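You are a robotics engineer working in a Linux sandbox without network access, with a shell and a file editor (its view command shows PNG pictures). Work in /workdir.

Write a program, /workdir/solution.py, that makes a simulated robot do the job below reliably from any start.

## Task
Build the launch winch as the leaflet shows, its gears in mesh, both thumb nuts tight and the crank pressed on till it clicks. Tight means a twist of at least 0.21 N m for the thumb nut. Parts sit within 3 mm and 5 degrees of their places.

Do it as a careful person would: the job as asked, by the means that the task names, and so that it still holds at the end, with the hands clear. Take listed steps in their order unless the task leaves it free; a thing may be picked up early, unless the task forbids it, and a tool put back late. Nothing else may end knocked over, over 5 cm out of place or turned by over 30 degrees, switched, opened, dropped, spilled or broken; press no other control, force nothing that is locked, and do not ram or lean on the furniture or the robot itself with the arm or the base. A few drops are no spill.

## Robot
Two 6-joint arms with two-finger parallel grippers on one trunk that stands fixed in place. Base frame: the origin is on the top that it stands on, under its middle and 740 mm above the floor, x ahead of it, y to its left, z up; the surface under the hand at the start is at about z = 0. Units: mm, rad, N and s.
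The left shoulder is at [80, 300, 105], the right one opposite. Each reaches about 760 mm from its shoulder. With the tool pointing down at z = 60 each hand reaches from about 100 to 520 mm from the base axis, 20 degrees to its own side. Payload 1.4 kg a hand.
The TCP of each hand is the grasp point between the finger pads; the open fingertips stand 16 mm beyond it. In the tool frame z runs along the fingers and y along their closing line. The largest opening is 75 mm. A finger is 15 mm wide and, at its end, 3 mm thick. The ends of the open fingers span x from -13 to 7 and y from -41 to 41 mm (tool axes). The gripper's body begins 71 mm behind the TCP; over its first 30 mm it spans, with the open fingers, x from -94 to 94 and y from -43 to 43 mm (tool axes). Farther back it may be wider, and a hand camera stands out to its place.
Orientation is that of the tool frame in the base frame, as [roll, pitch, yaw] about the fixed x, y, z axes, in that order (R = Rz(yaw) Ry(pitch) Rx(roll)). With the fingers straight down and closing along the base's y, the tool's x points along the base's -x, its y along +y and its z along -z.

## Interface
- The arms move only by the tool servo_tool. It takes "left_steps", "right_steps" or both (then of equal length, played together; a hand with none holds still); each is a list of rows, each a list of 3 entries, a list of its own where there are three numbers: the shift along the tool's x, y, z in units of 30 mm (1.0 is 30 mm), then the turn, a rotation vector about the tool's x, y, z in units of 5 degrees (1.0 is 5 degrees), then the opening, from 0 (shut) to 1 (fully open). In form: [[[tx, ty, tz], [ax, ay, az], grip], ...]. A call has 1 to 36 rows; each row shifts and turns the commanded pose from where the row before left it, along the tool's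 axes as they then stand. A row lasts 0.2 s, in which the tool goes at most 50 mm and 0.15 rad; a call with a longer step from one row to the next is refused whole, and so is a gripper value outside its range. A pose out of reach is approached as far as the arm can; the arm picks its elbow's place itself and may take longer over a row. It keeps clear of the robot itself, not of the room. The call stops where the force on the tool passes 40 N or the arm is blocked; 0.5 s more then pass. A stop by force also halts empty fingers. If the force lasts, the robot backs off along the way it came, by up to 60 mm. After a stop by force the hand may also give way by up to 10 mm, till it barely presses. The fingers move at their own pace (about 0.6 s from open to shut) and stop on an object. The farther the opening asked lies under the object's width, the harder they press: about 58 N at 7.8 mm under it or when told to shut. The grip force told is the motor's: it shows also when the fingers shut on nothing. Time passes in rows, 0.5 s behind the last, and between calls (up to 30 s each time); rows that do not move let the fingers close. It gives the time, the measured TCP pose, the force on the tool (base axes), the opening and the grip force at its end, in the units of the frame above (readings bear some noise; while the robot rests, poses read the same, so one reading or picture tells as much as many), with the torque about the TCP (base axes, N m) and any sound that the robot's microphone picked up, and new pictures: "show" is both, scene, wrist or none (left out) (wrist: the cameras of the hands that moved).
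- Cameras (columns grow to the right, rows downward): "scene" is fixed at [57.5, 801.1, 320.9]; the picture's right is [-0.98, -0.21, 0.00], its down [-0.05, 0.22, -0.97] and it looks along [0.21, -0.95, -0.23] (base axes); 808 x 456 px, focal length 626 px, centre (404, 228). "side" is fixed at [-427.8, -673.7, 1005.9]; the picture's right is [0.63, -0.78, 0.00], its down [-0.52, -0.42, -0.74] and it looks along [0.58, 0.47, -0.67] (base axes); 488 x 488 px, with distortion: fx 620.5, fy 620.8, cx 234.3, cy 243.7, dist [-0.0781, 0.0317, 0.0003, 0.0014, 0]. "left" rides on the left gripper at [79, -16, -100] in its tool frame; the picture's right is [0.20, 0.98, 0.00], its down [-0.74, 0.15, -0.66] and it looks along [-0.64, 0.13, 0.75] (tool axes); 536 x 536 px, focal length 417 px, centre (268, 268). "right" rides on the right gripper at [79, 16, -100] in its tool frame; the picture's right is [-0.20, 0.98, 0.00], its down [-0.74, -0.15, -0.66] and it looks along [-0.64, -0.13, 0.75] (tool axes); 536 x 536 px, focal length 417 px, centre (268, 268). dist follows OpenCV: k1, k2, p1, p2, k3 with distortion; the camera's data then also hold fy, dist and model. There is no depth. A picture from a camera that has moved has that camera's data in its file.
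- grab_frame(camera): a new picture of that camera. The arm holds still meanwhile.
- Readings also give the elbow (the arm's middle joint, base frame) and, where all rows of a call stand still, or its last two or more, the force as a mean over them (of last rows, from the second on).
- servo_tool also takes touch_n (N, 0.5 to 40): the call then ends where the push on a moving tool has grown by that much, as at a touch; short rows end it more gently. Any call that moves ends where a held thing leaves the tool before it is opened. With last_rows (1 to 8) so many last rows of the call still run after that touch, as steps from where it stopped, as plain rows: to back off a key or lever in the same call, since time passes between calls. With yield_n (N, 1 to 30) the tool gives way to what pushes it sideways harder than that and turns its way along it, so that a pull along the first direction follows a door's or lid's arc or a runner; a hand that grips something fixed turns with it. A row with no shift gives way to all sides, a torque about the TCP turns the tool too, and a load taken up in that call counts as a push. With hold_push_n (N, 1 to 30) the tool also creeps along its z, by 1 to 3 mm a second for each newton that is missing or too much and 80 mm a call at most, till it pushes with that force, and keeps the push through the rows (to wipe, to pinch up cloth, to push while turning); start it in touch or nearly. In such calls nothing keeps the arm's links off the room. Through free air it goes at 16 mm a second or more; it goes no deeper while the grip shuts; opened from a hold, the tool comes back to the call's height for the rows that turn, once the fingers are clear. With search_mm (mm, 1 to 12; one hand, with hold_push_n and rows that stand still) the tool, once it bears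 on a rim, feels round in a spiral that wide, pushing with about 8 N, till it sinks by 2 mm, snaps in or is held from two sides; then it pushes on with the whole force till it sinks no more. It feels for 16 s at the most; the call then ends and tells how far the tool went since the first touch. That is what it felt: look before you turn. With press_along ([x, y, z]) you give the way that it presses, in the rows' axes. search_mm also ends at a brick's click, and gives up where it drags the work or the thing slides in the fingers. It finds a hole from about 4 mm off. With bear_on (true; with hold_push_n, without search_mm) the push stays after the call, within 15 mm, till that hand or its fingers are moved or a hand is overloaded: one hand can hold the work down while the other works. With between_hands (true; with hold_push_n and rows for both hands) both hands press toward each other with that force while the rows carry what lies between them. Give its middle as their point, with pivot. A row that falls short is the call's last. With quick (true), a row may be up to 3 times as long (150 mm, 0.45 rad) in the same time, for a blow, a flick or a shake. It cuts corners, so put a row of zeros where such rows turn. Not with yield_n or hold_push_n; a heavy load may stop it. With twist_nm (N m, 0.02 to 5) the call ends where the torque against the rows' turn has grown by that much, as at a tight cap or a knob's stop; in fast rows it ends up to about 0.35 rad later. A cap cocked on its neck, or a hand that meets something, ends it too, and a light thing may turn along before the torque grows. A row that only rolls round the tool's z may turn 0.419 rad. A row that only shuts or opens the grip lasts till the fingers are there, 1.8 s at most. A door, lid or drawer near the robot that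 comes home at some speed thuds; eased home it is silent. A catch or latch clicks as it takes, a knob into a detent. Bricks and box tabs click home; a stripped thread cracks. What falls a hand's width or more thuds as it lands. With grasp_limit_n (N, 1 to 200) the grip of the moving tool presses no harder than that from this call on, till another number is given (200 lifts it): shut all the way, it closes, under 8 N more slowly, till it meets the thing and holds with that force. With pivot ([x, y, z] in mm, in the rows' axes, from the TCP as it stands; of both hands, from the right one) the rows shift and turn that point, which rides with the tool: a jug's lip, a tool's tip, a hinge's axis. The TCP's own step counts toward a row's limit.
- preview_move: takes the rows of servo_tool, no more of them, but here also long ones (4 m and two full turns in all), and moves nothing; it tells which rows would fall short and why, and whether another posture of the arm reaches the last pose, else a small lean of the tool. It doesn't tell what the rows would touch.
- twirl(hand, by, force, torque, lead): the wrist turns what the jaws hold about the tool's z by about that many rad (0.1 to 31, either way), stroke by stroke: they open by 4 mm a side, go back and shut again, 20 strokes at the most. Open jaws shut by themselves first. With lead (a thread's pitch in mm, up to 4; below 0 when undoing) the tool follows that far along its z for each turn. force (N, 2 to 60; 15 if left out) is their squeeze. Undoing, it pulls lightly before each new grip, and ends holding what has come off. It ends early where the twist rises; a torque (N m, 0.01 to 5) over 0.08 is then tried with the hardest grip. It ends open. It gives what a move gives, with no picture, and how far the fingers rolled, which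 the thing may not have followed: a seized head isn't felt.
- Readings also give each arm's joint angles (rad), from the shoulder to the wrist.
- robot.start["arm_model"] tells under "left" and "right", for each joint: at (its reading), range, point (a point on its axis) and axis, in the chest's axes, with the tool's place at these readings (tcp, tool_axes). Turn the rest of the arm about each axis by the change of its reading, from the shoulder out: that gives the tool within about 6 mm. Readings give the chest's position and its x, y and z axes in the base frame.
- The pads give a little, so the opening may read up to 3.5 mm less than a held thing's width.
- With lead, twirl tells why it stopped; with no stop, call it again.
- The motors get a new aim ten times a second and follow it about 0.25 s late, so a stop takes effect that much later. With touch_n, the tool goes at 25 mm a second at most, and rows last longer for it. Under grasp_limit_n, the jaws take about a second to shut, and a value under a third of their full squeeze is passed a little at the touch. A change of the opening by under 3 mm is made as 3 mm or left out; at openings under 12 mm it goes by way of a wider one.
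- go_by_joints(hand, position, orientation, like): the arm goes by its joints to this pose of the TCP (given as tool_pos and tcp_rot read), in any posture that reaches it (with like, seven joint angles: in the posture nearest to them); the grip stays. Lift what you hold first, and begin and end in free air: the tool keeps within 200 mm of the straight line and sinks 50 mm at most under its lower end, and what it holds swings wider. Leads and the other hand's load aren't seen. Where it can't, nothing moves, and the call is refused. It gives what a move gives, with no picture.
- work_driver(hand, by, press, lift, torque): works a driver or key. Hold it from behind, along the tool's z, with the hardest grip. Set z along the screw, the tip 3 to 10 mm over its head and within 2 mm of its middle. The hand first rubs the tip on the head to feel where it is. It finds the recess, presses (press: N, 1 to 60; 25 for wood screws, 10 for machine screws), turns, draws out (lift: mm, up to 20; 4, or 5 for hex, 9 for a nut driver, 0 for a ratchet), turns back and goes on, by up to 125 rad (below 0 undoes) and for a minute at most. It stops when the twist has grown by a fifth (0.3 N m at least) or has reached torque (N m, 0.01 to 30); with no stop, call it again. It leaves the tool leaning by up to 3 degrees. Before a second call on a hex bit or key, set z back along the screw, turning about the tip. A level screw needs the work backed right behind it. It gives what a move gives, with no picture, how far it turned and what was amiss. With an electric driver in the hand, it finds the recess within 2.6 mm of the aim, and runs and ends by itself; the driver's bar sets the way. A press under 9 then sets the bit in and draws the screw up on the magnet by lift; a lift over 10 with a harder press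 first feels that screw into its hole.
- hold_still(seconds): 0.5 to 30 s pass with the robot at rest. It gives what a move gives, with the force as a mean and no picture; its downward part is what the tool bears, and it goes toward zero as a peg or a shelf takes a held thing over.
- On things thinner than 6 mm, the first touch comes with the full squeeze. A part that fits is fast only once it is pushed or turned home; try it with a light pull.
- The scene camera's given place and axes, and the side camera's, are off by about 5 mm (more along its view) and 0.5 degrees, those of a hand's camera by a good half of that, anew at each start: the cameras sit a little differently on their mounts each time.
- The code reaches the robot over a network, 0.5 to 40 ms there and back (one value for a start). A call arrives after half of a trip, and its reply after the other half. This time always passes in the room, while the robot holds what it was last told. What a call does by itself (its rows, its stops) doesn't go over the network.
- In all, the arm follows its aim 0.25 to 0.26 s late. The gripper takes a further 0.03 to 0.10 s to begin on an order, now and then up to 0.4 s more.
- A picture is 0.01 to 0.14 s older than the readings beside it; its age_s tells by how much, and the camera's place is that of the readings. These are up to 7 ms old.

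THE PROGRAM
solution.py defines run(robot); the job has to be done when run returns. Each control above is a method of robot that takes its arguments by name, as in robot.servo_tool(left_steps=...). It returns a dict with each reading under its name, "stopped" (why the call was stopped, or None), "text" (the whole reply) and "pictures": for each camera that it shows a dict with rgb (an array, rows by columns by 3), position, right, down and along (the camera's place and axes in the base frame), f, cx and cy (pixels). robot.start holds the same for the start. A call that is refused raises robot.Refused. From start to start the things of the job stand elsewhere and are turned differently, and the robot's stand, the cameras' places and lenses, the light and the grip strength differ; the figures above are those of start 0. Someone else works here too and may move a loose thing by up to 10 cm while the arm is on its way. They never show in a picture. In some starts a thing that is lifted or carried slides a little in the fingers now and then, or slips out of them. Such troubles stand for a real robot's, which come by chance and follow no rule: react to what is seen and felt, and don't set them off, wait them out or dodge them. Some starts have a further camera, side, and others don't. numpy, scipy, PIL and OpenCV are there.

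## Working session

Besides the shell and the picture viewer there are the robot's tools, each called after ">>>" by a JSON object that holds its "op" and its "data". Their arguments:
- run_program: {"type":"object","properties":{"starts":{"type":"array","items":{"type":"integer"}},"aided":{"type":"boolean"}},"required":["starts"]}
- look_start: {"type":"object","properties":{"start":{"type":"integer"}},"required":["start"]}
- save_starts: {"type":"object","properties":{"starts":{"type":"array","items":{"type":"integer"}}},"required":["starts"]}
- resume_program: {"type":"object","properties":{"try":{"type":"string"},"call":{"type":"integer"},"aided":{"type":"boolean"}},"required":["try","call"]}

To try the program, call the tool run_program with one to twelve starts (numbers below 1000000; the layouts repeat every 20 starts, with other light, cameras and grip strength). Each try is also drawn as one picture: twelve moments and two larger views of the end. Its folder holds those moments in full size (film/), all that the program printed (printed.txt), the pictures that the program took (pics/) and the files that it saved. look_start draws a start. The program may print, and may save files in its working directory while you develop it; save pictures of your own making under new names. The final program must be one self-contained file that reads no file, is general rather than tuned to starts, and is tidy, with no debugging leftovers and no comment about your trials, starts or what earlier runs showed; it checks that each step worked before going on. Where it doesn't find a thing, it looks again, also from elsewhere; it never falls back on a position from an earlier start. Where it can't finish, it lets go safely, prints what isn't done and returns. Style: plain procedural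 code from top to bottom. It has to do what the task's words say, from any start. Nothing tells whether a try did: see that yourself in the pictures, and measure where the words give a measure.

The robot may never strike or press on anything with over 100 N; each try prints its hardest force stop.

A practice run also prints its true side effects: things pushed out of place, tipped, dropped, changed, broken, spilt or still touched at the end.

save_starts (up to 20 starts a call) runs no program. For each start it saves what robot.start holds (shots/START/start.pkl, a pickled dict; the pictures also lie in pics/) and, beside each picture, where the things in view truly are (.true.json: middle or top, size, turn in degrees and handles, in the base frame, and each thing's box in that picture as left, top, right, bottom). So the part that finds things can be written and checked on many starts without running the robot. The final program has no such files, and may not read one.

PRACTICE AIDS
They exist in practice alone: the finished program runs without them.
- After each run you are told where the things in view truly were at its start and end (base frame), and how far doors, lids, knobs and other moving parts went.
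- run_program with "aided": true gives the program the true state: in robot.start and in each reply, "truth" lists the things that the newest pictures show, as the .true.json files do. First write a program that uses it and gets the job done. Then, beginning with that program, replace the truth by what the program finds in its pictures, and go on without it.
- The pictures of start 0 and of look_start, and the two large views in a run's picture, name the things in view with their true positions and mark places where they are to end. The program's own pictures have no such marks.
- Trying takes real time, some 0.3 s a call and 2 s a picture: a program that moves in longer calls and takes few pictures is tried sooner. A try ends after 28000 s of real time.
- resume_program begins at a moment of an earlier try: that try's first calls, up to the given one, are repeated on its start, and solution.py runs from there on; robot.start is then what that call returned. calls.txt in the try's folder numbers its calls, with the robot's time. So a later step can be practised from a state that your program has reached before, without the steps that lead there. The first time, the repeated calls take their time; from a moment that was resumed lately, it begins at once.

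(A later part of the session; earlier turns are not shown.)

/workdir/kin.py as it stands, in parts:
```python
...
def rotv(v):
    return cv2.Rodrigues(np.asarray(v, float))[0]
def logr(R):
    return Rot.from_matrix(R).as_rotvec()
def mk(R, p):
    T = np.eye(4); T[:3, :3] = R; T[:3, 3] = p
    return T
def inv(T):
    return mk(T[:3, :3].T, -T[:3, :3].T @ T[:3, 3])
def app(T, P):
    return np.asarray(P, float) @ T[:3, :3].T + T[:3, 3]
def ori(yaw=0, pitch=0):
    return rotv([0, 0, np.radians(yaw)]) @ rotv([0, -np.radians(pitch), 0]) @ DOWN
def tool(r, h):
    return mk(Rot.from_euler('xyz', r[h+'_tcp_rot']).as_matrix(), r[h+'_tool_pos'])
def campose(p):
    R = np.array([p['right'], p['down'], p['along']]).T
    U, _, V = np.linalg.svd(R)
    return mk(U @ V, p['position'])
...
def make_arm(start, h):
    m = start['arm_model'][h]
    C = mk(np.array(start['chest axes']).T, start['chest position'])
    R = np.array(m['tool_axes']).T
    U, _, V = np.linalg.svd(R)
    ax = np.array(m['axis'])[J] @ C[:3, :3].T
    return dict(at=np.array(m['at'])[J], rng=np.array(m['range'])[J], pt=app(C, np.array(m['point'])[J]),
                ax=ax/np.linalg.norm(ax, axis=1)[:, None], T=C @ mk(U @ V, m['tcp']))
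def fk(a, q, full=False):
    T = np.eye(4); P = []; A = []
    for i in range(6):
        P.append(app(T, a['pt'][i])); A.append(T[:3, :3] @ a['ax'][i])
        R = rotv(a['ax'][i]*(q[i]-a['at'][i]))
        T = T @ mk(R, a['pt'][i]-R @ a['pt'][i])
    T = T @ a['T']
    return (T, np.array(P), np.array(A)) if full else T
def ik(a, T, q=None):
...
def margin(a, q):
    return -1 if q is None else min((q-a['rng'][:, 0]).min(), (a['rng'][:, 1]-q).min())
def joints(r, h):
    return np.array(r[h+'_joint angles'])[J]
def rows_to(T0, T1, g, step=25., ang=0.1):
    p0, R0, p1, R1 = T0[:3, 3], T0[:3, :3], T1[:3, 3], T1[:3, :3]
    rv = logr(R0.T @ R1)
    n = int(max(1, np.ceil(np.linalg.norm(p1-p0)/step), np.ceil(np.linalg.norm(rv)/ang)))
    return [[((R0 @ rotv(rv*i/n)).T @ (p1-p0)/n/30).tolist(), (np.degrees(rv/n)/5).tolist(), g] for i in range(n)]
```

```bash
cd /workdir; cat > cal.py <<'EOF'
from kin import *
from scipy.optimize import least_squares
F0=417.2
def proj(C,P):
    Q=(P-C[:3,3])@C[:3,:3]
    return Q[:,:2]/Q[:,2:]*F0+267.5
def circle(c,r,n=32):
    a=np.arange(n)*2*np.pi/n
    return np.c_[r*np.cos(a),r*np.sin(a),0*a]+c, np.c_[-np.sin(a),np.cos(a),0*a]
def line(a,b,n):
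    a=np.array(a,float);b=np.array(b,float);t=(np.arange(n)+.5)/n
    return a+t[:,None]*(b-a), np.tile((b-a)/np.linalg.norm(b-a),(n,1))
def sil(c,r,z0,z1,eye,n=8):
    d=eye[:2]-c[:2];D=np.linalg.norm(d);a0=np.arctan2(d[1],d[0]);b=np.arccos(min(r/D,.99))
    o=[line([c[0]+r*np.cos(a0+s*b),c[1]+r*np.sin(a0+s*b),z0],[c[0]+r*np.cos(a0+s*b),c[1]+r*np.sin(a0+s*b),z1],n) for s in(1,-1)]
    return np.vstack([o[0][0],o[1][0]]),np.vstack([o[0][1],o[1][1]])
G0=dict(zp=25.,h=40.,h0=0.,ry1=12.5,ry0=9.,rr1=13.,rr0=10.,rh=6.,post=104.,rp=8.,rs=4.,zs=72.,by1=10.5,by0=8.,br1=10.5,br0=8.,bh=6.,bs=5.,bz=27.,pw=36.,pl=120.,bw=13.,bx=123.,bd=150.)
def model(G,eye):
    E={}
    hs=[G['h0']+G['h']*k for k in(1.5,.5,-.5,-1.5)]
    z=G['zp']
    E['ry1']=circle([0,hs[0],z],G['ry1']);E['ry0']=circle([0,hs[0],z],G['ry0'])
    E['rr1']=circle([0,hs[3],z],G['rr1']);E['rr0']=circle([0,hs[3],z],G['rr0'])
    for i in range(4):E['h%d'%i]=circle([0,hs[i],z],G['rh'],20)
    for s in(1,-1):
        E['p%d'%s]=sil(np.array([0,s*G['post']]),G['rp'],z+8,G['zs']-5,eye)
        E['s%d'%s]=sil(np.array([0,s*G['post']]),G['rs'],81,90,eye,4)
        E['pw%d'%s]=line([s*G['pw'],-105,z],[s*G['pw'],105,z],30)
        E['pl%d'%s]=line([-25,s*G['pl'],z],[25,s*G['pl'],z],10)
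        E['bs%d'%s]=circle([G['bx'],s*G['post'],27],G['bs'],16)
    E['bw']=line([G['bx']+G['bw'],-100,27],[G['bx']+G['bw'],100,27],30)
    E['by1']=circle([G['bx'],hs[0],27],G['by1']);E['br1']=circle([G['bx'],hs[3],27],G['br1'])
    for i in (1,2):E['bh%d'%i]=circle([G['bx'],hs[i],27],G['bh'],20)
    E['bd']=line([35+G['bd'],-300,9],[35+G['bd'],300,9],40)
    return E
def fmask(h):
    m=np.zeros((536,536),np.uint8)
    P=np.array([[0,0],[536,0],[536,130],[440,250],[385,318],[368,316],[350,250],[343,110],[275,110],[258,66],[110,78],[160,335],[157,358],[140,354],[0,235]])
    P=535-P
    if h=='left':P[:,0]=535-P[:,0]
    cv2.fillPoly(m,[P],1);return cv2.dilate(m,np.ones((7,7),np.uint8))
def prep(rgb):
    return cv2.GaussianBlur(np.sqrt(rgb.astype(np.float32)+4),(0,0),.6)
def normals(C,P,T):
    u=proj(C,P);t=proj(C,P+T*.1)-u;t/=np.linalg.norm(t,axis=1)[:,None]+1e-9
    return u,np.c_[-t[:,1],t[:,0]],t
def measure(I,u,n,t,L):
    s=np.arange(-L-1,L+1.01,.5)
    pr=0
    for k in(-1,0,1):
        X=(u[:,None]+s[None,:,None]*n[:,None]+k*t[:,None]).astype(np.float32)
        pr=pr+cv2.remap(I,X[...,0],X[...,1],cv2.INTER_CUBIC)/3
    g=np.linalg.norm(pr[:,2:]-pr[:,:-2],axis=2);s=s[1:-1]
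    pk=(g[:,1:-1]>=g[:,:-2])&(g[:,1:-1]>g[:,2:])
    sc=g[:,1:-1]*pk*np.exp(-.5*(s[1:-1]/L*1.3)**2)
    j=sc.argmax(1)+1;i=np.arange(len(u))
    a,b,c=g[i,j-1],g[i,j],g[i,j+1]
    return s[j]+.25*(a-c)/np.minimum(a-2*b+c,-1e-6),b*(sc.max(1)>0)
def upd(C,x):
    return mk(rotv(x[3:])@C[:3,:3],C[:3,3]+x[:3])
def coarse(I,u,n,R=50):
    gx=cv2.Sobel(I,-1,1,0)/8;gy=cv2.Sobel(I,-1,0,1)/8
    ang=np.round(np.arctan2(n[:,1],n[:,0])/np.pi*8).astype(int)%8
    S=np.zeros((2*R+1,2*R+1),np.float32)
    for k in range(8):
        g=np.minimum(np.linalg.norm(gx*np.cos(k*np.pi/8)+gy*np.sin(k*np.pi/8),axis=2),1.2)
        g=np.pad(cv2.GaussianBlur(g.astype(np.float32),(0,0),1.5),R)
        for x,y in np.round(u[ang==k]).astype(int):
            if 0<=x<536 and 0<=y<536:S+=g[y:y+2*R+1,x:x+2*R+1]
    y,x=np.unravel_index(S.argmax(),S.shape);return np.array([x-R,y-R])
def vis(h,u,M={}):
    if h not in M:M[h]=fmask(h)
    ok=(u>4).all(1)&(u<531).all(1);ui=np.clip(np.round(u).astype(int),0,535)
    return ok&(M[h][ui[:,1],ui[:,0]]==0)
def flat(E,keys=None):
    keys=keys or list(E)
    return np.vstack([E[k][0] for k in keys]),np.vstack([E[k][1] for k in keys])
def fitcam(I,h,C,G,Ls):
    for L in Ls:
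        P,T=flat(model(G,C[:3,3]));u,n,t=normals(C,P,T);d,g=measure(I,u,n,t,L);ok=vis(h,u)&(g>.25)
        w=np.minimum(g[ok],1.5)**.5;tg=(u+d[:,None]*n)[ok];P=P[ok];n=n[ok]
        r=least_squares(lambda x:np.r_[w*((proj(upd(C,x),P)-tg)*n).sum(1),x[:3]/20],np.zeros(6),loss='cauchy',f_scale=L/4,x_scale=[1,1,1,.004,.004,.004],max_nfev=15)
        C=upd(C,r.x)
    return C,(P,tg,n,w,ok),np.median(np.abs(r.fun))
def draw(rgb,C,E,s=2):
    im=cv2.resize(rgb[:,:,::-1],None,fx=s,fy=s,interpolation=cv2.INTER_CUBIC)
    for x,y in (proj(C,flat(E)[0])+.5)*s-.5:
        if abs(x)<3000 and abs(y)<3000: cv2.circle(im,(int(x*8),int(y*8)),6,(0,255,0),-1,cv2.LINE_AA,3)
    return im[::-1,::-1]
if __name__=='__main__':
    V=[]
    for run in('004_start0','004_start12'):
        s,log=pickle.load(open(f'runs/{run}/log.pkl','rb'))
        for i,(tag,h,T,r) in enumerate(log):
            if tag!='frame':continue
            p=r['pictures'][h];C=campose(p);C[:3,3]-=[285,-60,0];I=prep(p['rgb'])
            E=model(G0,C[:3,3]);P,T=flat(E,['ry1','ry0','rr1','rr0','h0','h1','h2','h3']);u,n,t=normals(C,P,T)
            I2=I.copy()
            d=coarse(I2,u,n,70);um=u.mean(0)
            a=np.r_[(um-267.5)/F0,1];b=np.r_[(um+d-267.5)/F0,1];a/=np.linalg.norm(a);b/=np.linalg.norm(b)
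            C2=mk(C[:3,:3]@rotv(np.cross(b,a)),C[:3,3])
            C2,m,e=fitcam(I,h,C2,G0,[10,8,6,4,3])
            print(run,i,h,d,(C2[:3,3]-C[:3,3]).round(1),np.degrees(logr(C2[:3,:3]@C[:3,:3].T)).round(1),round(e,2))
            V.append(dict(run=run,i=i,h=h,C0=C,C=C2,rgb=p['rgb'],q=joints(r,h),T=tool(r,h)))
    pickle.dump(V,open('V.pkl','wb'))
    cv2.imwrite('v/a.png',np.hstack([draw(V[k]['rgb'],V[k]['C'],model(G0,V[k]['C'][:3,3]))[250:] for k in(7,12)]))
EOF
python3 cal.py | awk 'NR%4==0'
```

```text
004_start0 3 right [-4 -3] [-4.8  6.9 -4.1] [-0.5 -2.2 -1.8] 0.51
004_start0 7 right [-1 -3] [-7.3  5.2 -3.2] [-0.2 -1.8 -1.6] 0.63
004_start0 11 right [ 5 -2] [-7.6  6.6 -2.4] [-0.9 -1.9 -2.1] 0.74
004_start0 15 right [ 2 -1] [-6.5 -0.1  1.2] [-0.  -1.2 -1.2] 0.58
004_start0 19 right [7 2] [-7.2 -0.7  1.9] [-0.7 -1.  -2.1] 0.49
004_start0 37 left [-18   7] [-5.5  8.5 -9.4] [-1.2 -1.2  0.9] 0.87
004_start0 41 left [-18  10] [-8.8  1.4 -9.9] [-0.1 -0.9  3. ] 0.71
004_start0 45 left [-14   9] [ -8.8  -3.3 -17.2] [-0.  -2.   3.1] 0.71
004_start0 49 left [-9 16] [-12.4   1.5  -5.3] [ 0.8 -1.1  3.3] 0.57
004_start0 53 left [-4 14] [-12.8   4.3  -1.5] [ 0.8 -0.4  3.2] 0.58
004_start0 57 left [-1  9] [-9.3  6.4 -0.9] [ 0.6 -0.   3. ] 0.64
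004_start12 3 right [-19  20] [-1.8  7.8 -6.7] [ 1.3 -0.3  0.5] 0.98
004_start12 7 right [-28   7] [-9.8  2.7 -7.7] [ 1.9 -2.5  2.2] 0.45
004_start12 11 right [-27  -3] [ -9.5   4.3 -10.7] [ 2.3 -2.4  1.6] 0.53
004_start12 15 right [-22 -13] [-8.7  5.4 -9.3] [ 2.2 -2.7  1.9] 0.62
004_start12 19 right [ -7 -17] [-3.6  1.9 -5.4] [ 2.4 -2.8  1.6] 0.72
004_start12 38 left [-12   6] [ -5.   -1.1 -10.1] [ 1.7 -1.8  0. ] 0.59
004_start12 42 left [-12   6] [ -6.5  -0.  -10.2] [ 1.9 -1.7  0.3] 0.55
004_start12 46 left [-13  19] [ -6.4  -2.  -17.1] [ 2.1 -2.8  0.7] 0.55
004_start12 50 left [-11  20] [-8.9  4.3 -1.9] [ 2.4 -1.7  0.3] 0.63
004_start12 54 left [-3 26] [-9.5  6.8  0. ] [ 2.7 -1.4  0.5] 0.63
004_start12 58 left [ 5 25] [-4.4  9.1  2.4] [ 2.4 -0.8  0.2] 0.63
```

View /workdir/v/a.png

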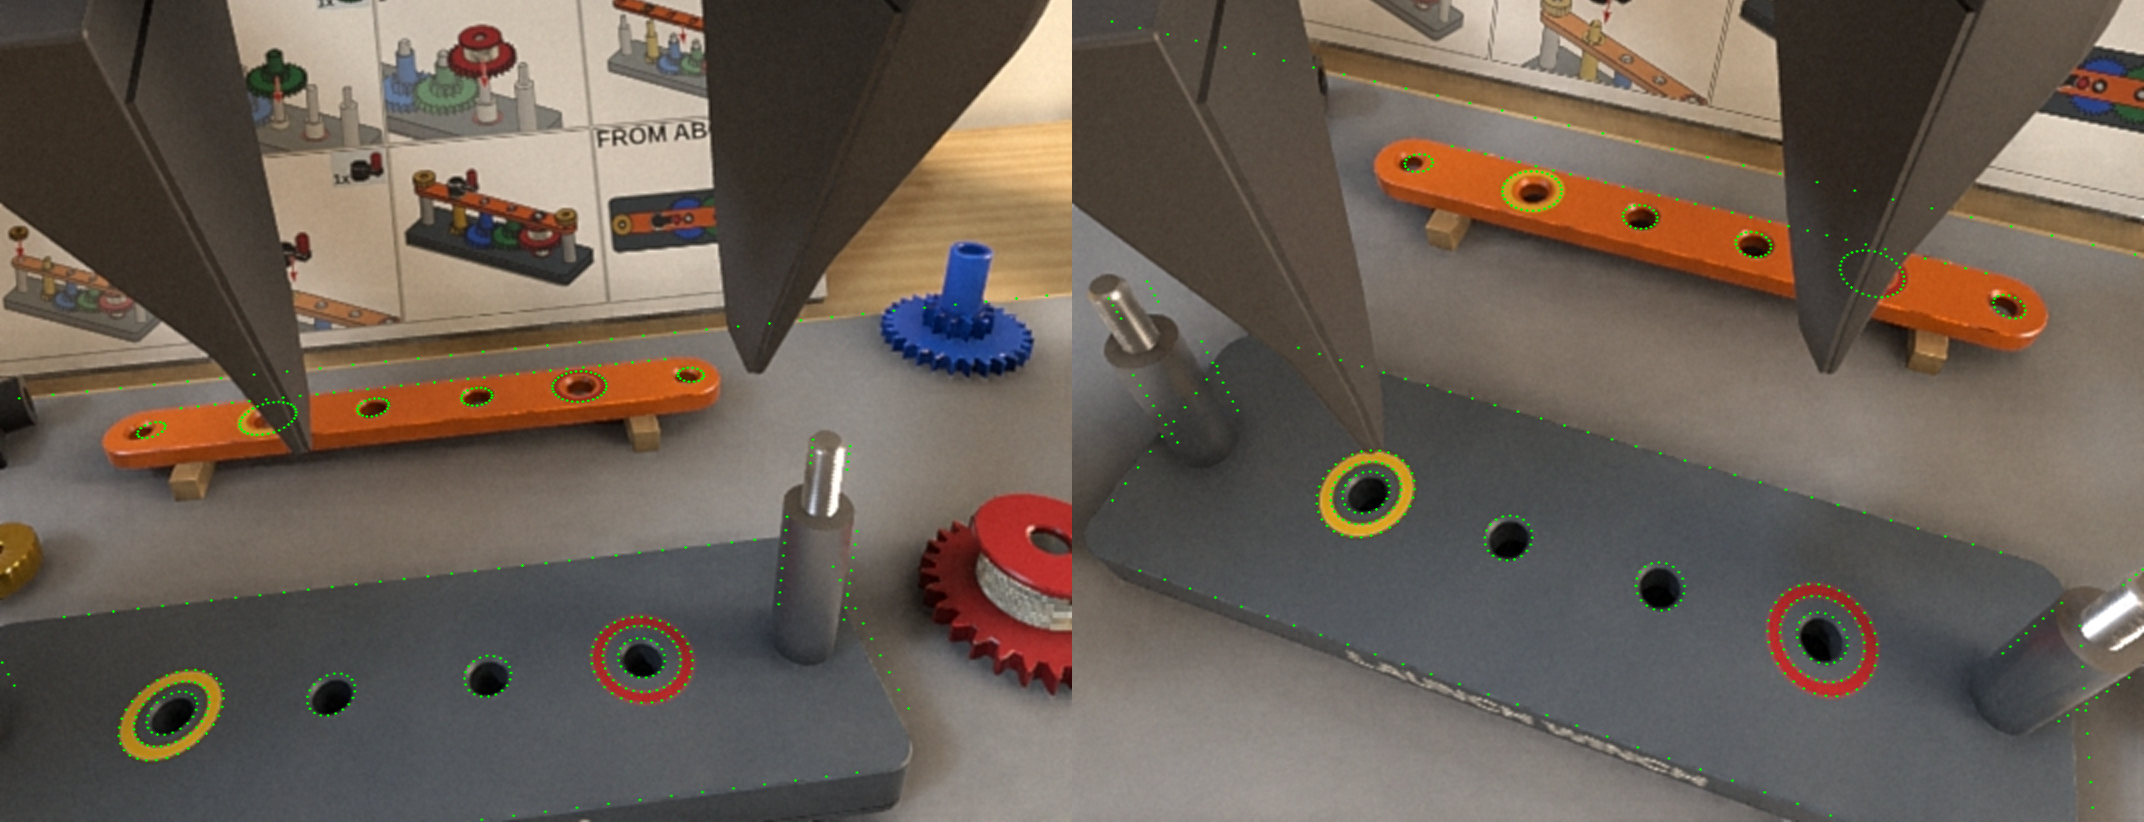

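```bash
cd /workdir; cat > cal2.py <<'EOF'
import cal
from cal import *
G=dict(G0); G.update(h0=-3.,pa=105.,pb=-105.,y0=57.,y1=17.,y2=-23.,y3=-63.,rp=8.,bd2=150.,bl=320.,zs=72.,zt=92.,bw2=13.,bzb=20.)
for k in('h','h0','post','by0','br0','bz'):G.pop(k)
def model(G,eye):
    E={};hs=[G['y%d'%i] for i in range(4)];z=G['zp']
    E['ry1']=circle([0,hs[0],z],G['ry1']);E['ry0']=circle([0,hs[0],z],G['ry0'])
    E['rr1']=circle([0,hs[3],z],G['rr1']);E['rr0']=circle([0,hs[3],z],G['rr0'])
    for i in range(4):E['h%d'%i]=circle([0,hs[i],z],G['rh'],12)
    for s,y in((1,G['pa']),(-1,G['pb'])):
        E['p%d'%s]=sil(np.array([0,y]),G['rp'],35,66,eye)
        E['pt%d'%s]=circle([0,y,G['zs']],G['rp'],20)
        E['s%d'%s]=sil(np.array([0,y]),G['rs'],81,90,eye,4)
        E['pw%d'%s]=line([s*G['pw'],-105,z],[s*G['pw'],105,z],30)
        E['pl%d'%s]=line([-25,s*G['pl'],z],[25,s*G['pl'],z],10)
        E['bs%d'%s]=circle([G['bx'],y,27],G['bs'],10)
    E['bw']=line([G['bx']+G['bw'],-100,27],[G['bx']+G['bw'],100,27],30)
    E['bw2']=line([G['bx']-13,-100,G['bzb']],[G['bx']-13,100,G['bzb']],30)
    E['by1']=circle([G['bx'],hs[0],27],G['by1']);E['br1']=circle([G['bx'],hs[3],27],G['br1'])
    for i in (1,2):E['bh%d'%i]=circle([G['bx'],hs[i],27],G['bh'],10)
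    E['bd']=line([35+G['bd'],-300,9],[35+G['bd'],300,9],40)
    E['bl']=line([-100,G['bl'],9],[170,G['bl'],9],20)
    E['bl2']=line([-100,-G['bl'],9],[170,-G['bl'],9],20)
    return E
cal.model=model
if __name__=='__main__':
    V=pickle.load(open('V.pkl','rb'))
    for v in V:v['I']=prep(v['rgb'])
    G.update(bd=146.,bl=316.)
    free=[k for k in G if k not in('bx','zt','bd2','bw2')]
    for L in(6,5,4,3,3,2,2,2):
        H=np.eye(len(free))*.1;b=np.zeros(len(free));es=[]
        for v in V:
            v['C'],(P,tg,n,w,ok),e=fitcam(v['I'],v['h'],v['C'],G,[L]);es.append(e);v['e']=e
            C=v['C'];f=lambda C,G:((proj(C,flat(model(G,C[:3,3]))[0][ok])-tg)*n).sum(1)
            r=f(C,G);w=w/np.sqrt(1+(r/(L/4))**2)
            Jc=np.array([(((proj(upd(C,np.eye(6)[i]*1e-4),P)-tg)*n).sum(1)-((proj(C,P)-tg)*n).sum(1))/1e-4 for i in range(6)]).T*w[:,None]
            Jg=np.array([(f(C,{**G,k:G[k]+.01})-r)/.01 for k in free]).T*w[:,None]
            Jg-=Jc@np.linalg.lstsq(Jc,Jg,rcond=None)[0]
            H+=Jg.T@Jg;b-=Jg.T@(r*w)
        d=np.linalg.solve(H,b)
        for k,x in zip(free,d):G[k]+=x*1.3
        print(L,np.median(es).round(3),np.max(es).round(2))
    print({k:round(float(x),2) for k,x in G.items()})
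    for v in V:v.pop('I')
    pickle.dump((V,G),open('V2.pkl','wb'))
    cv2.imwrite('v/a.png',np.hstack([draw(V[k]['rgb'],V[k]['C'],model(G,V[k]['C'][:3,3]))[250:] for k in(7,12)]))
EOF
time python3 cal2.py
```

```text
6 1.352 2.28
5 0.909 1.78
4 0.694 1.59
3 0.557 1.13
3 0.438 1.09
2 0.343 0.75
2 0.309 0.7
2 0.298 0.68
{'zp': 27.89, 'ry1': 12.19, 'ry0': 8.71, 'rr1': 12.85, 'rr0': 10.0, 'rh': 4.83, 'rp': 7.98, 'rs': 3.8, 'zs': 74.09, 'by1': 9.62, 'br1': 9.47, 'bh': 4.92, 'bs': 3.92, 'pw': 36.05, 'pl': 119.93, 'bw': 13.85, 'bx': 123.0, 'bd': 150.53, 'pa': 105.1, 'pb': -105.24, 'y0': 57.0, 'y1': 16.98, 'y2': -23.04, 'y3': -63.2, 'bd2': 150.0, 'bl': 317.83, 'zt': 92.0, 'bw2': 13.0, 'bzb': 20.6}
real	0m21.633s
user	0m41.349s
sys	0m0.394s
```

View /workdir/v/a.png

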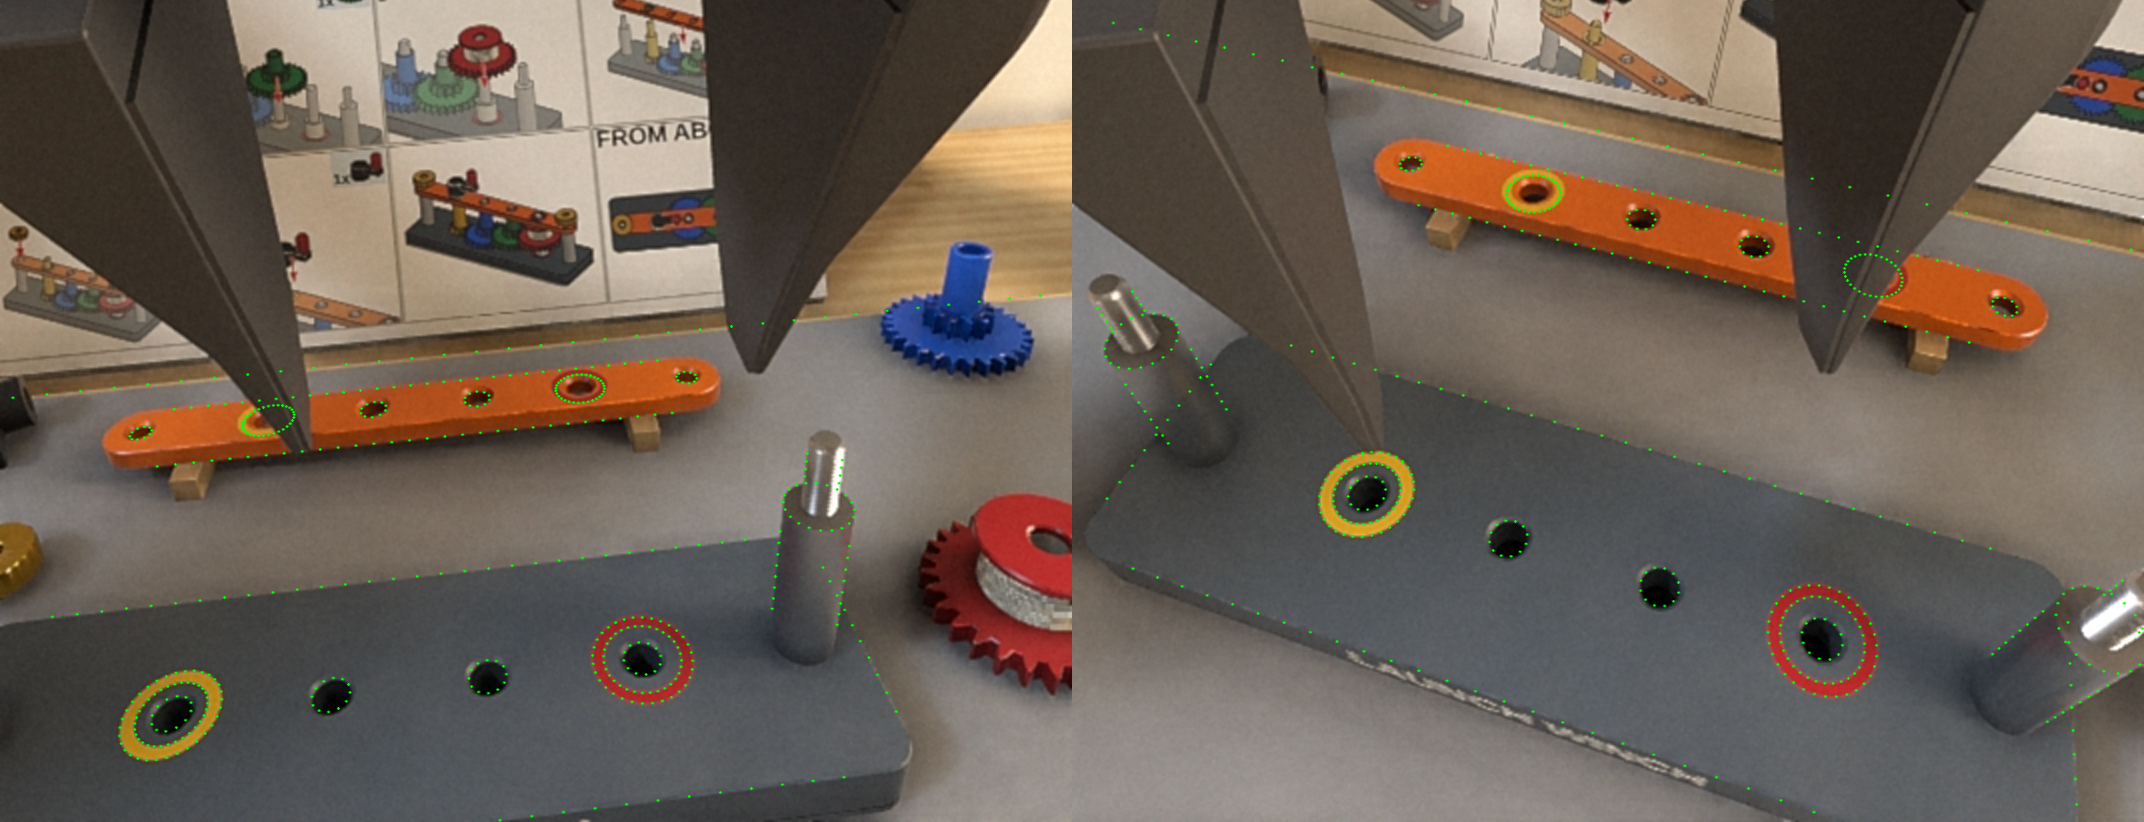

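```bash
cd /workdir; cat > cal3.py <<'EOF'
from cal2 import *
V,G=pickle.load(open('V2.pkl','rb'))
def levers(a,q):
    T,P,A=fk(a,q,True)
    # gravity torques for point masses at elbow, wrist, hand
    pts=[(P[2],2),(P[3],3),(T[:3,3]-T[:3,2]*130,6)]
    return np.array([[np.cross(A[j],p-P[j])[2]*(j<k) for p,k in pts] for j in range(6)])/300
for run in('004_start0','004_start12'):
  s,log=pickle.load(open(f'runs/{run}/log.pkl','rb'))
  for h in('right','left'):
    a=make_arm(s,h);X=inv(tool(s,h))@campose(s['pictures'][h])
    W=[v for v in V if v['run']==run and v['h']==h and v['e']<.45]
    for v in W:
        v['q']=ik(a,v['T'],v['q']);v['lv']=levers(a,v['q'])
        v['dq']=v['q']-ik(a,log[v['i']][2],v['q'])
        v['mv']=np.sign(v['q']-joints(log[v['i']-1][3],h))
    def res(x,mode):
        o=[]
        for v in W:
            q=v['q']+x[:6]
            if 'g' in mode:q=q+x[15:21]*v['lv'][:,2]
            if 'b' in mode:q=q+x[21:27]*v['mv']
            if 's' in mode:q=q+x[27:33]*(v['q']-a['at'])
            C=fk(a,q)@X@mk(rotv(x[9:12]),x[6:9]);C[:3,3]-=np.array([285,-60,0])+x[12:15]
            E=inv(v['C'])@C
            pt=np.array([0,-50,220.])
            o.append(np.r_[app(E,pt)-pt,logr(E[:3,:3])*150])
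        return np.r_[np.ravel(o),x[:6]*5,x[6:9]/5,x[9:12]*50,x[12:15]/2,x[15:]*5]
    for mode in('','g','b','s','gb'):
        r=least_squares(res,np.zeros(33),args=(mode,));e=r.fun[:6*len(W)].reshape(-1,6);x=r.x
        print(run,h,len(W),mode,'rms',e[:,:3].std(0).round(2),np.degrees(e[:,3:].std(0)/150).round(2),'off',np.degrees(x[:6]).round(1),'cam',x[6:9].round(1),np.degrees(x[9:12]).round(1),x[12:15].round(1),np.degrees(x[15:][np.abs(x[15:])>1e-7]).round(2))
EOF
time python3 cal3.py
```

```text
004_start0 right 22  rms [0.64 0.63 0.64] [0.12 0.17 0.2 ] off [ 0.5  0.2  0.1 -0.   1.   2.1] cam [-0.2  3.2 -6. ] [-0.4 -0.2 -0.1] [-0.1  1.5  1.5] []
004_start0 right 22 g rms [0.57 0.6  0.56] [0.11 0.17 0.17] off [ 0.5 -0.4 -0.   0.3  1.   2. ] cam [-0.6  0.7 -4.7] [-0.1 -0.2 -0.1] [-0.2  1.  -0. ] [-0.51  0.22 -3.17 -2.79  0.04]
004_start0 right 22 b rms [0.54 0.67 0.63] [0.1  0.16 0.18] off [ 0.5  0.2  0.  -0.1  1.   2. ] cam [-0.2  3.2 -6. ] [-0.4 -0.2 -0.1] [0.2 1.7 1.5] [-0.08  0.    0.   -0.02 -0.06 -0.1 ]
004_start0 right 22 s rms [0.62 0.56 0.57] [0.11 0.14 0.2 ] off [ 0.6  0.1 -0.3  0.3  1.   2.1] cam [-0.4  1.4 -4.4] [-0.5 -0.2 -0.1] [-0.4  1.2  1.5] [-0.11  0.   -0.35 -1.3  -0.41 -0.1 ]
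004_start0 right 22 gb rms [0.5  0.64 0.55] [0.09 0.16 0.16] off [ 0.5 -0.3 -0.2  0.3  1.   2. ] cam [-0.5  0.8 -4.7] [-0.1 -0.2 -0.1] [0.1 1.2 0.1] [-0.48  0.2  -3.01 -2.62 -0.01 -0.06 -0.02 -0.01 -0.02 -0.05 -0.08]
004_start0 left 19  rms [0.75 1.29 0.89] [0.22 0.15 0.22] off [ 0.1  0.6  0.3 -0.2  0.3  3. ] cam [ 1.1  2.8 -3.8] [-0.3  0.4  0.1] [ 3.2 -2.4  1. ] []
004_start0 left 19 g rms [0.77 1.2  0.86] [0.19 0.17 0.19] off [ 0.1 -0.6 -0.5 -0.   0.3  2.9] cam [ 1.6  0.6 -3.2] [0.2 0.5 0.2] [ 2.5 -1.2  1. ] [-0.76 -0.82 -1.53 -5.18  0.19]
004_start0 left 19 b rms [0.61 1.14 0.88] [0.21 0.14 0.21] off [ 0.   0.9 -0.3  0.1  0.3  2.9] cam [ 1.1  2.  -3.3] [-0.4  0.4  0.1] [ 3.7 -3.3  1. ] [-0.1  -0.06  0.01 -0.04 -0.13 -0.1 ]
004_start0 left 19 s rms [0.66 1.24 0.84] [0.2  0.2  0.19] off [ 0.1  0.3 -0.3  1.   0.4  3. ] cam [ 1.4 -1.4  0. ] [-0.8  0.3  0. ] [ 1.7 -0.2  0.9] [ 0.03  0.46 -0.03 -1.02 -2.01  0.2 ]
004_start0 left 19 gb rms [0.68 1.03 0.81] [0.18 0.15 0.19] off [ 0.1 -0.9 -0.2 -0.   0.3  2.9] cam [ 1.7  0.7 -3.2] [0.2 0.5 0.1] [ 2.7 -1.5  0.9] [-1.11 -0.3  -1.39 -5.02 -0.09 -0.07 -0.12 -0.01 -0.03 -0.1  -0.11]
004_start12 right 22  rms [0.68 0.44 0.5 ] [0.12 0.16 0.19] off [ 0.5 -0.6  0.9 -3.1 -0.9 -1.3] cam [-0.5  0.5 -0.3] [-0.2 -0.3 -0.2] [7.2 1.9 0.6] []
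004_start12 right 22 g rms [0.68 0.41 0.4 ] [0.12 0.15 0.19] off [ 0.5 -1.9  3.2 -3.5 -0.9 -1.3] cam [-0.6  0.9 -1.1] [ 0.1 -0.3 -0.2] [ 5.7  0.3 -0.2] [-0.81  1.83 -2.51 -2.23  0.23]
004_start12 right 22 b rms [0.63 0.43 0.49] [0.1  0.14 0.19] off [ 0.5 -0.6  0.9 -3.1 -0.9 -1.3] cam [-0.5  0.5 -0.3] [-0.2 -0.3 -0.2] [7.1 1.8 0.6] [-0.07  0.02 -0.01 -0.02 -0.06 -0.02]
004_start12 right 22 s rms [0.68 0.37 0.45] [0.1  0.18 0.18] off [ 0.3 -1.   1.  -2.6 -0.9 -1.3] cam [-0.5 -1.4  1.6] [-0.3 -0.3 -0.2] [ 5.2 -0.2  0.6] [ 0.29  0.71 -0.15 -0.91 -0.82  0.03]
004_start12 right 22 gb rms [0.64 0.42 0.39] [0.11 0.13 0.18] off [ 0.5 -1.9  3.3 -3.5 -0.9 -1.3] cam [-0.6  0.8 -1.1] [ 0.  -0.3 -0.2] [ 5.8  0.3 -0.1] [-0.82  1.97 -2.45 -1.79 -0.14 -0.06 -0.03 -0.02 -0.02 -0.06 -0.01]
004_start12 left 19  rms [0.54 0.9  0.43] [0.15 0.08 0.14] off [0.3 0.2 0.6 0.5 1.8 0.8] cam [-4.2  0.7 -6.2] [ 0.3 -0.2  0.5] [-1.9  1.   0.5] []
004_start12 left 19 g rms [0.46 0.79 0.46] [0.13 0.11 0.14] off [ 0.3  0.6 -1.7  0.8  1.8  0.8] cam [-3.9 -0.9 -5.6] [ 0.7 -0.1  0.5] [-1.1  0.2  0.5] [ 0.13 -1.77 -0.1  -3.91  0.33]
004_start12 left 19 b rms [0.59 0.69 0.43] [0.11 0.08 0.14] off [0.3 0.4 0.3 0.7 1.8 0.8] cam [-4.2  0.2 -5.8] [ 0.3 -0.3  0.4] [-1.6  0.7  0.4] [-0.01 -0.09 -0.02 -0.01 -0.08  0.01]
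004_start12 left 19 s rms [0.56 0.85 0.42] [0.13 0.09 0.14] off [ 0.   0.4 -0.3  1.3  1.8  0.8] cam [-4.1 -1.7 -4. ] [ 0.1 -0.3  0.4] [-1.7  1.1  0.7] [ 0.25 -0.26 -0.12 -0.73 -0.54  0.1 ]
004_start12 left 19 gb rms [0.46 0.59 0.47] [0.1  0.09 0.13] off [ 0.3  0.2 -0.6  0.9  1.8  0.8] cam [-3.8 -1.3 -5.4] [ 0.7 -0.1  0.5] [-1.3  0.8  0.3] [-0.17 -0.61 -1.42 -4.3   0.29  0.   -0.09 -0.02 -0.   -0.08 -0.01]
real	0m15.039s
user	0m15.026s
sys	0m0.176s
```

```bash
cd /workdir
python3 -c "
from kin import *
s,log=pickle.load(open('runs/004_start0/log.pkl','rb'))
A=np.array([l[3]['pictures']['right']['rgb'] for l in log if l[1]=='right']).astype(np.float32)
m=np.median(A,0); m=(np.clip(m/150,0,1)**.7*255).astype(np.uint8)
m=cv2.resize(m[170:,:,::-1],None,fx=3,fy=3,interpolation=cv2.INTER_CUBIC)
for x in range(0,536,50): cv2.putText(m,str(x),(x*3,12),0,.45,(0,0,255)); cv2.line(m,(x*3+1,14),(x*3+1,24),(0,0,255))
for y in range(200,536,50): cv2.putText(m,str(y),(12,(y-170)*3+5),0,.45,(0,0,255)); cv2.line(m,(0,(y-170)*3+1),(10,(y-170)*3+1),(0,0,255))
cv2.imwrite('v/a.png',m)
o=[]
for i in range(10):
    im=cv2.imread(f'shots/{i}/pics/000_right.png')
    o.append(np.vstack([cv2.resize(im[205:255,135:185],None,fx=3,fy=3,interpolation=cv2.INTER_CUBIC),cv2.resize(im[165:215,365:415],None,fx=3,fy=3,interpolation=cv2.INTER_CUBIC)]))
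cv2.imwrite('v/b.png',np.hstack(o))
"
```

```text
(no output)
```

View /workdir/v/a.png

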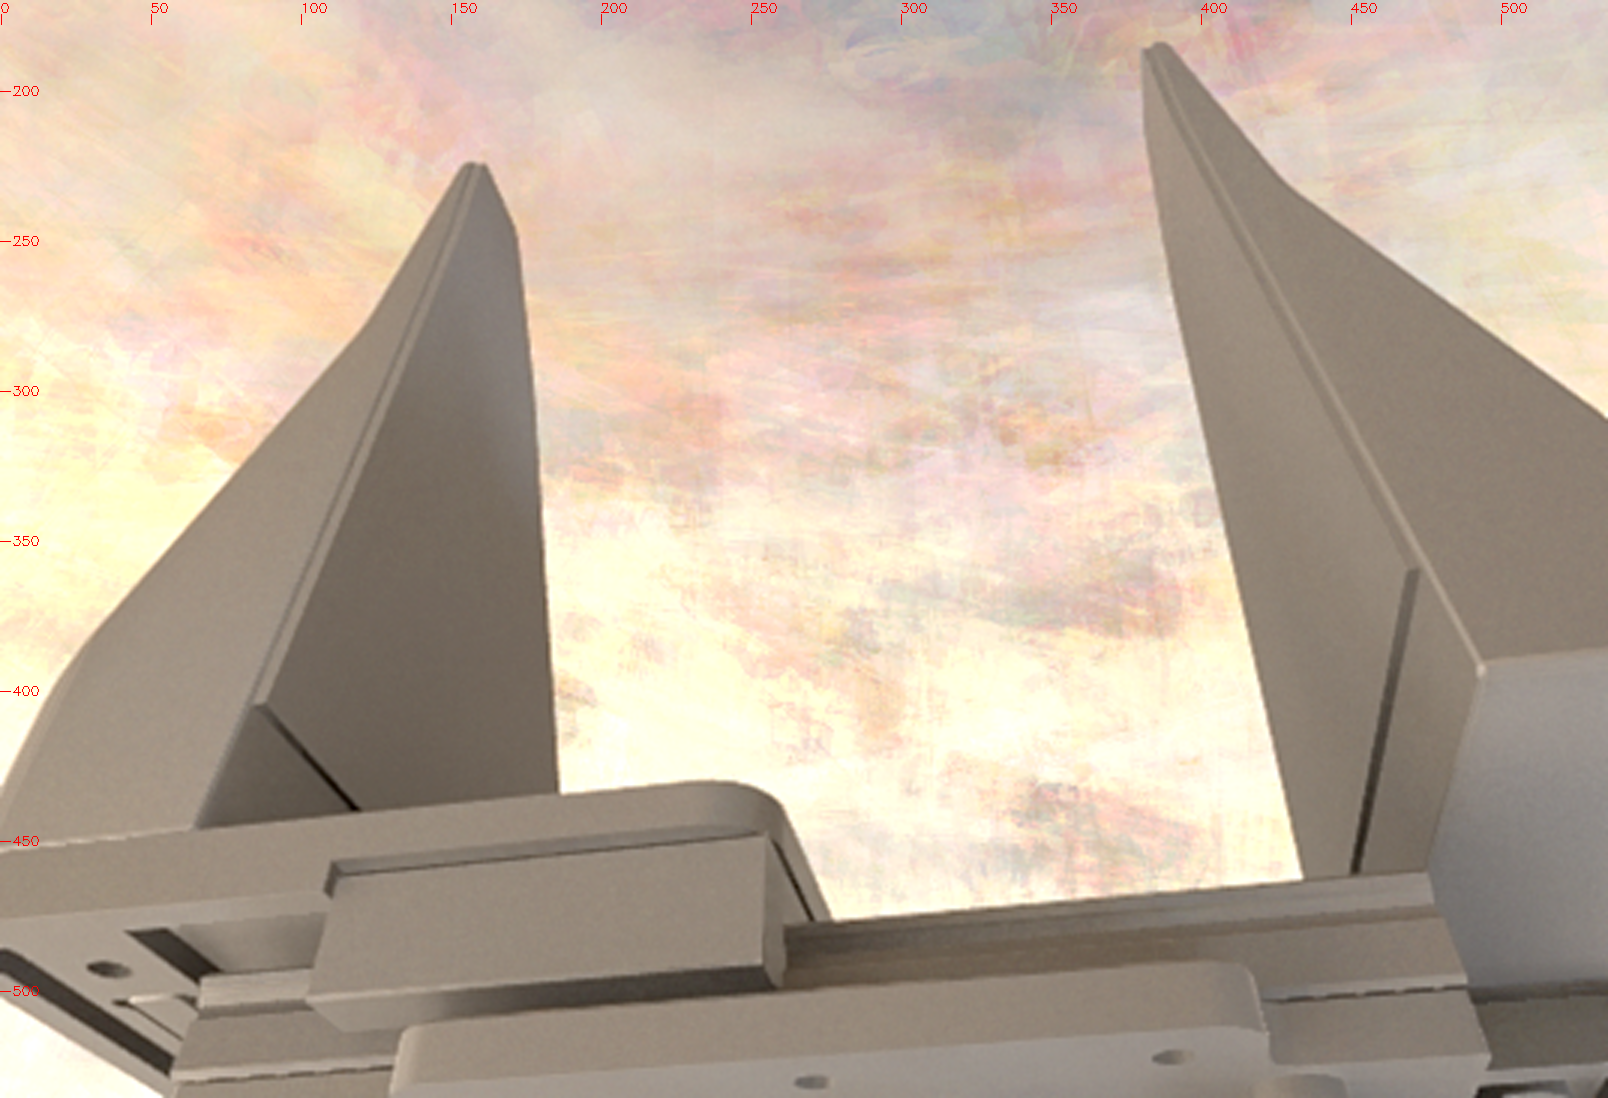

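View /workdir/v/b.png

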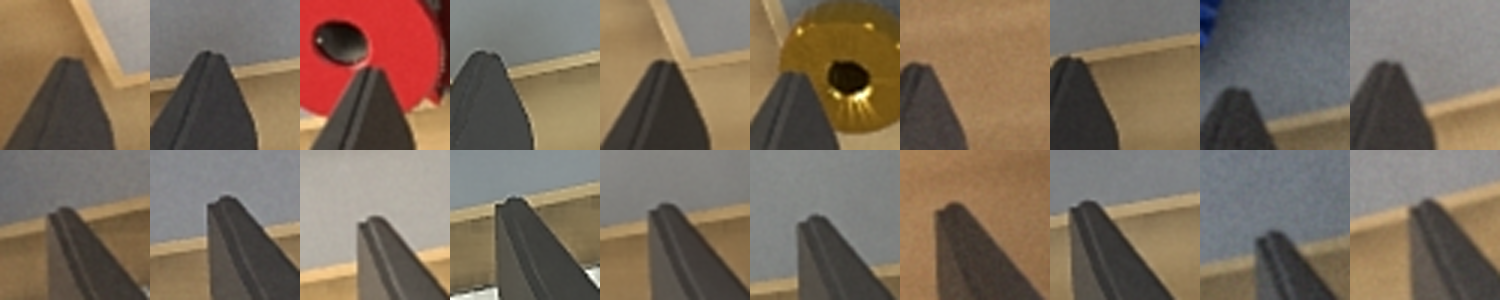

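```bash
cd /workdir; cat > cal4.py <<'EOF'
from cal import *
R=np.array([[-0.203,0.979,0],[0,0,0],[-0.6425,-0.133,0.7546]]);R[1]=np.cross(R[2],R[0]);R=R.T;U,_,Vt=np.linalg.svd(R);XN=mk(U@Vt,[79,16.2,-100])
def ray(X,u): return X[:3,:3]@np.r_[(np.array(u,float)-267.5)/F0,1]
def ony(X,u,y):
    d=ray(X,u);return X[:3,3]+d*(y-X[1,3])/d[1]
Lp=[(161.5,224),(171.5,246),(177.5,300),(186,433),(88,404),(119,439)]
Rp=[(381,185),(381,211),(390,265),(433,462),(469,359),(451,460)]
def up(x): return XN@mk(rotv(x[3:]),x[:3])
if __name__=='__main__':
    for X in (XN,XN@mk(np.eye(3),[0,0,-2]),XN@mk(np.eye(3),[-1,0,0])):
        print([ony(X,u,-37.5)[[0,2]].round(1).tolist() for u in Lp]);print([ony(X,u,37.5)[[0,2]].round(1).tolist() for u in Rp]);print()
    r=least_squares(lambda x:np.r_[np.ravel([(ony(up(x),Lp[i],-37.5)-ony(up(x),Rp[i],37.5))[[0,2]] for i in(0,4)]),x[:3]/10,x[3:]*50],np.zeros(6));X=up(r.x);print(r.x.round(3))
    print([ony(X,u,-37.5)[[0,2]].round(1).tolist() for u in Lp]);print([ony(X,u,37.5)[[0,2]].round(1).tolist() for u in Rp])
    def tri(a,b):
        r=least_squares(lambda p:np.r_[proj(X,(p*[1,-1,1])[None])[0]-a,proj(X,p[None])[0]-b],[10,45,0.]);print(r.x.round(1),r.fun.round(1))
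    tri((153,225),(389,185));tri((122,277),(429,232));tri((157,224),(384,186))
EOF
python3 cal4.py
```

```text
[[3.6, 20.8], [-6.4, 20.8], [-19.9, 6.0], [-45.9, -31.1], [8.2, -52.0], [-7.2, -52.2]]
[[7.2, 15.2], [-3.6, 16.6], [-16.7, 4.0], [-44.6, -48.0], [16.2, -57.5], [-21.7, -57.6]]

[[4.5, 19.9], [-5.6, 19.9], [-19.1, 5.1], [-45.2, -32.2], [9.1, -53.3], [-6.3, -53.5]]
[[9.4, 12.2], [-1.3, 13.7], [-14.2, 1.2], [-41.8, -50.2], [18.3, -59.6], [-19.2, -59.6]]

[[5.2, 18.6], [-4.7, 18.6], [-17.9, 4.1], [-43.4, -32.3], [9.7, -52.9], [-5.4, -53.1]]
[[4.1, 20.5], [-7.2, 22.0], [-20.9, 8.8], [-50.1, -45.6], [13.5, -55.6], [-26.1, -55.6]]

[-3.304  0.517  0.449  0.003  0.017  0.003]
[[4.4, 19.5], [-5.6, 19.7], [-18.6, 5.0], [-43.4, -31.9], [10.5, -53.1], [-4.5, -53.1]]
[[4.4, 19.6], [-6.5, 20.6], [-20.3, 7.9], [-52.5, -45.0], [10.3, -53.8], [-29.7, -54.5]]
[ 6.  39.3 16.7] [ 0.2  0.9 -0.2 -0.9]
[ 5.2 44.2 -8.2] [ 0.4  2.6 -0.4 -2.4]
[ 6.4 37.7 16.1] [ 0.2  1.1 -0.2 -1.1]
```

```bash
cd /workdir; cat > exp2.py <<'EOF'
def run(robot):
    r = robot.start
    arms = {h: make_arm(r, h) for h in ('left', 'right')}
    X = {h: inv(tool(r, h)) @ campose(r['pictures'][h]) for h in arms}
    home = {h: tool(r, h) for h in arms}
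    log = []
    def go(h, T, g=1.0, show='none', tag='', still=2):
        nonlocal r
        rows = rows_to(tool(r, h), T, g) + [[[0,0,0],[0,0,0],g]]*still
        for i in range(0, len(rows), 36):
            r = robot.servo_tool(**{h+'_steps': rows[i:i+36]}, show=show if i+36 >= len(rows) else 'none')
        if show != 'none': log.append((tag, h, T, r))
        E = inv(T) @ tool(r, h)
        if np.abs(E[:3,3]).max() > 7 or r['stopped']: print(tag, T[:3,3].round(), E[:3,3].round(1), r['stopped'], r['text'].split('\n')[0])
    def view(h, P, yaw, pitch, dist, px=(268, 200), zmin=115):
        R = ori(yaw, pitch)
        d = np.array([(px[0]-268)/417.2, (px[1]-268)/417.2, 1]); d *= dist/np.linalg.norm(d)
        T = mk(R, np.array(P)-R @ app(X[h], d))
        if T[2,3] < zmin or margin(arms[h], ik(arms[h], T)) < 0.05 or T[0,3] > 460 or np.hypot(T[0,3]-60, abs(T[1,3])-300) < 165: return None
        return T
    def visit(h, T, tag):
        M = tool(r, h); M[2,3] = max(M[2,3], 115); go(h, M, still=0)
        M = T.copy(); M[2,3] = max(M[2,3], 115); go(h, M, still=0)
        go(h, T, show='wrist', tag=tag)
    for h, sg in (('right', 1), ('left', -1)):
        T = mk(ori(-sg*40, 0), [280, -sg*420, 130]) if sg < 0 else mk(ori(0, 0), [400, -330, 110])
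        for g in (1, .8, .6, .4, .2, 0): go(h, T, g, 'wrist', 'finger', 5)
        go(h, home[h])
    for h, name, P, low, vs in (
        ('right', 'blue', [438,-292,30], 70, [(0,0),(0,35),(50,20)]),
        ('right', 'nut', [407,-364,16], 45, [(-10,0),(-10,40)]),
        ('right', 'short', [279,-307,14], 50, [(-70,0),(-80,30)]),
        ('right', 'tall', [236,-255,18], 55, [(80,0),(-70,20)]),
        ('right', 'red', [300,-240,22], 60, [(20,0),(60,35)]),
        ('left', 'green', [374,253,27], 60, [(0,0),(0,40)]),
        ('left', 'crank', [430,119,19], 50, [(-25,0),(-25,35),(-90,20),(40,10),(-120,0),(70,30)]),
        ('left', 'pinion', [226,253,51], 115, [(-70,10),(60,10),(-100,30)]),
        ('left', 'axle', [225,190,44], 110, [(-40,0),(-40,25),(30,20)])):
        if h == 'left' and name == 'green':
            M = tool(r, 'right'); M[2,3] = 120; go('right', M); go('right', home['right'])
        for yaw, pitch in vs:
            for dist in range(140, 300, 10):
                T = view(h, P, yaw, pitch, dist, zmin=low, px=(268, 200))
                if T is None: T = view(h, P, yaw, pitch, dist, zmin=low, px=(268, 130))
                if T is not None:
                    visit(h, T, name); break
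    M = tool(r, 'left'); M[2,3] = 130; go('left', M)
    go('right', mk(ori(0, 0), [300, -130, 130]), show='both', tag='other')
    go('left', mk(ori(-85, 45), [300, 130, 190]), show='wrist', tag='other')
    go('right', mk(ori(90, 0), [300, -130, 130]))
    go('left', mk(ori(-85, 45), [300, 130, 190]), show='wrist', tag='other')
    pickle.dump((robot.start, log), open('log.pkl', 'wb'))
EOF
cat kin.py exp2.py > solution.py
```

```text
(no output)
```

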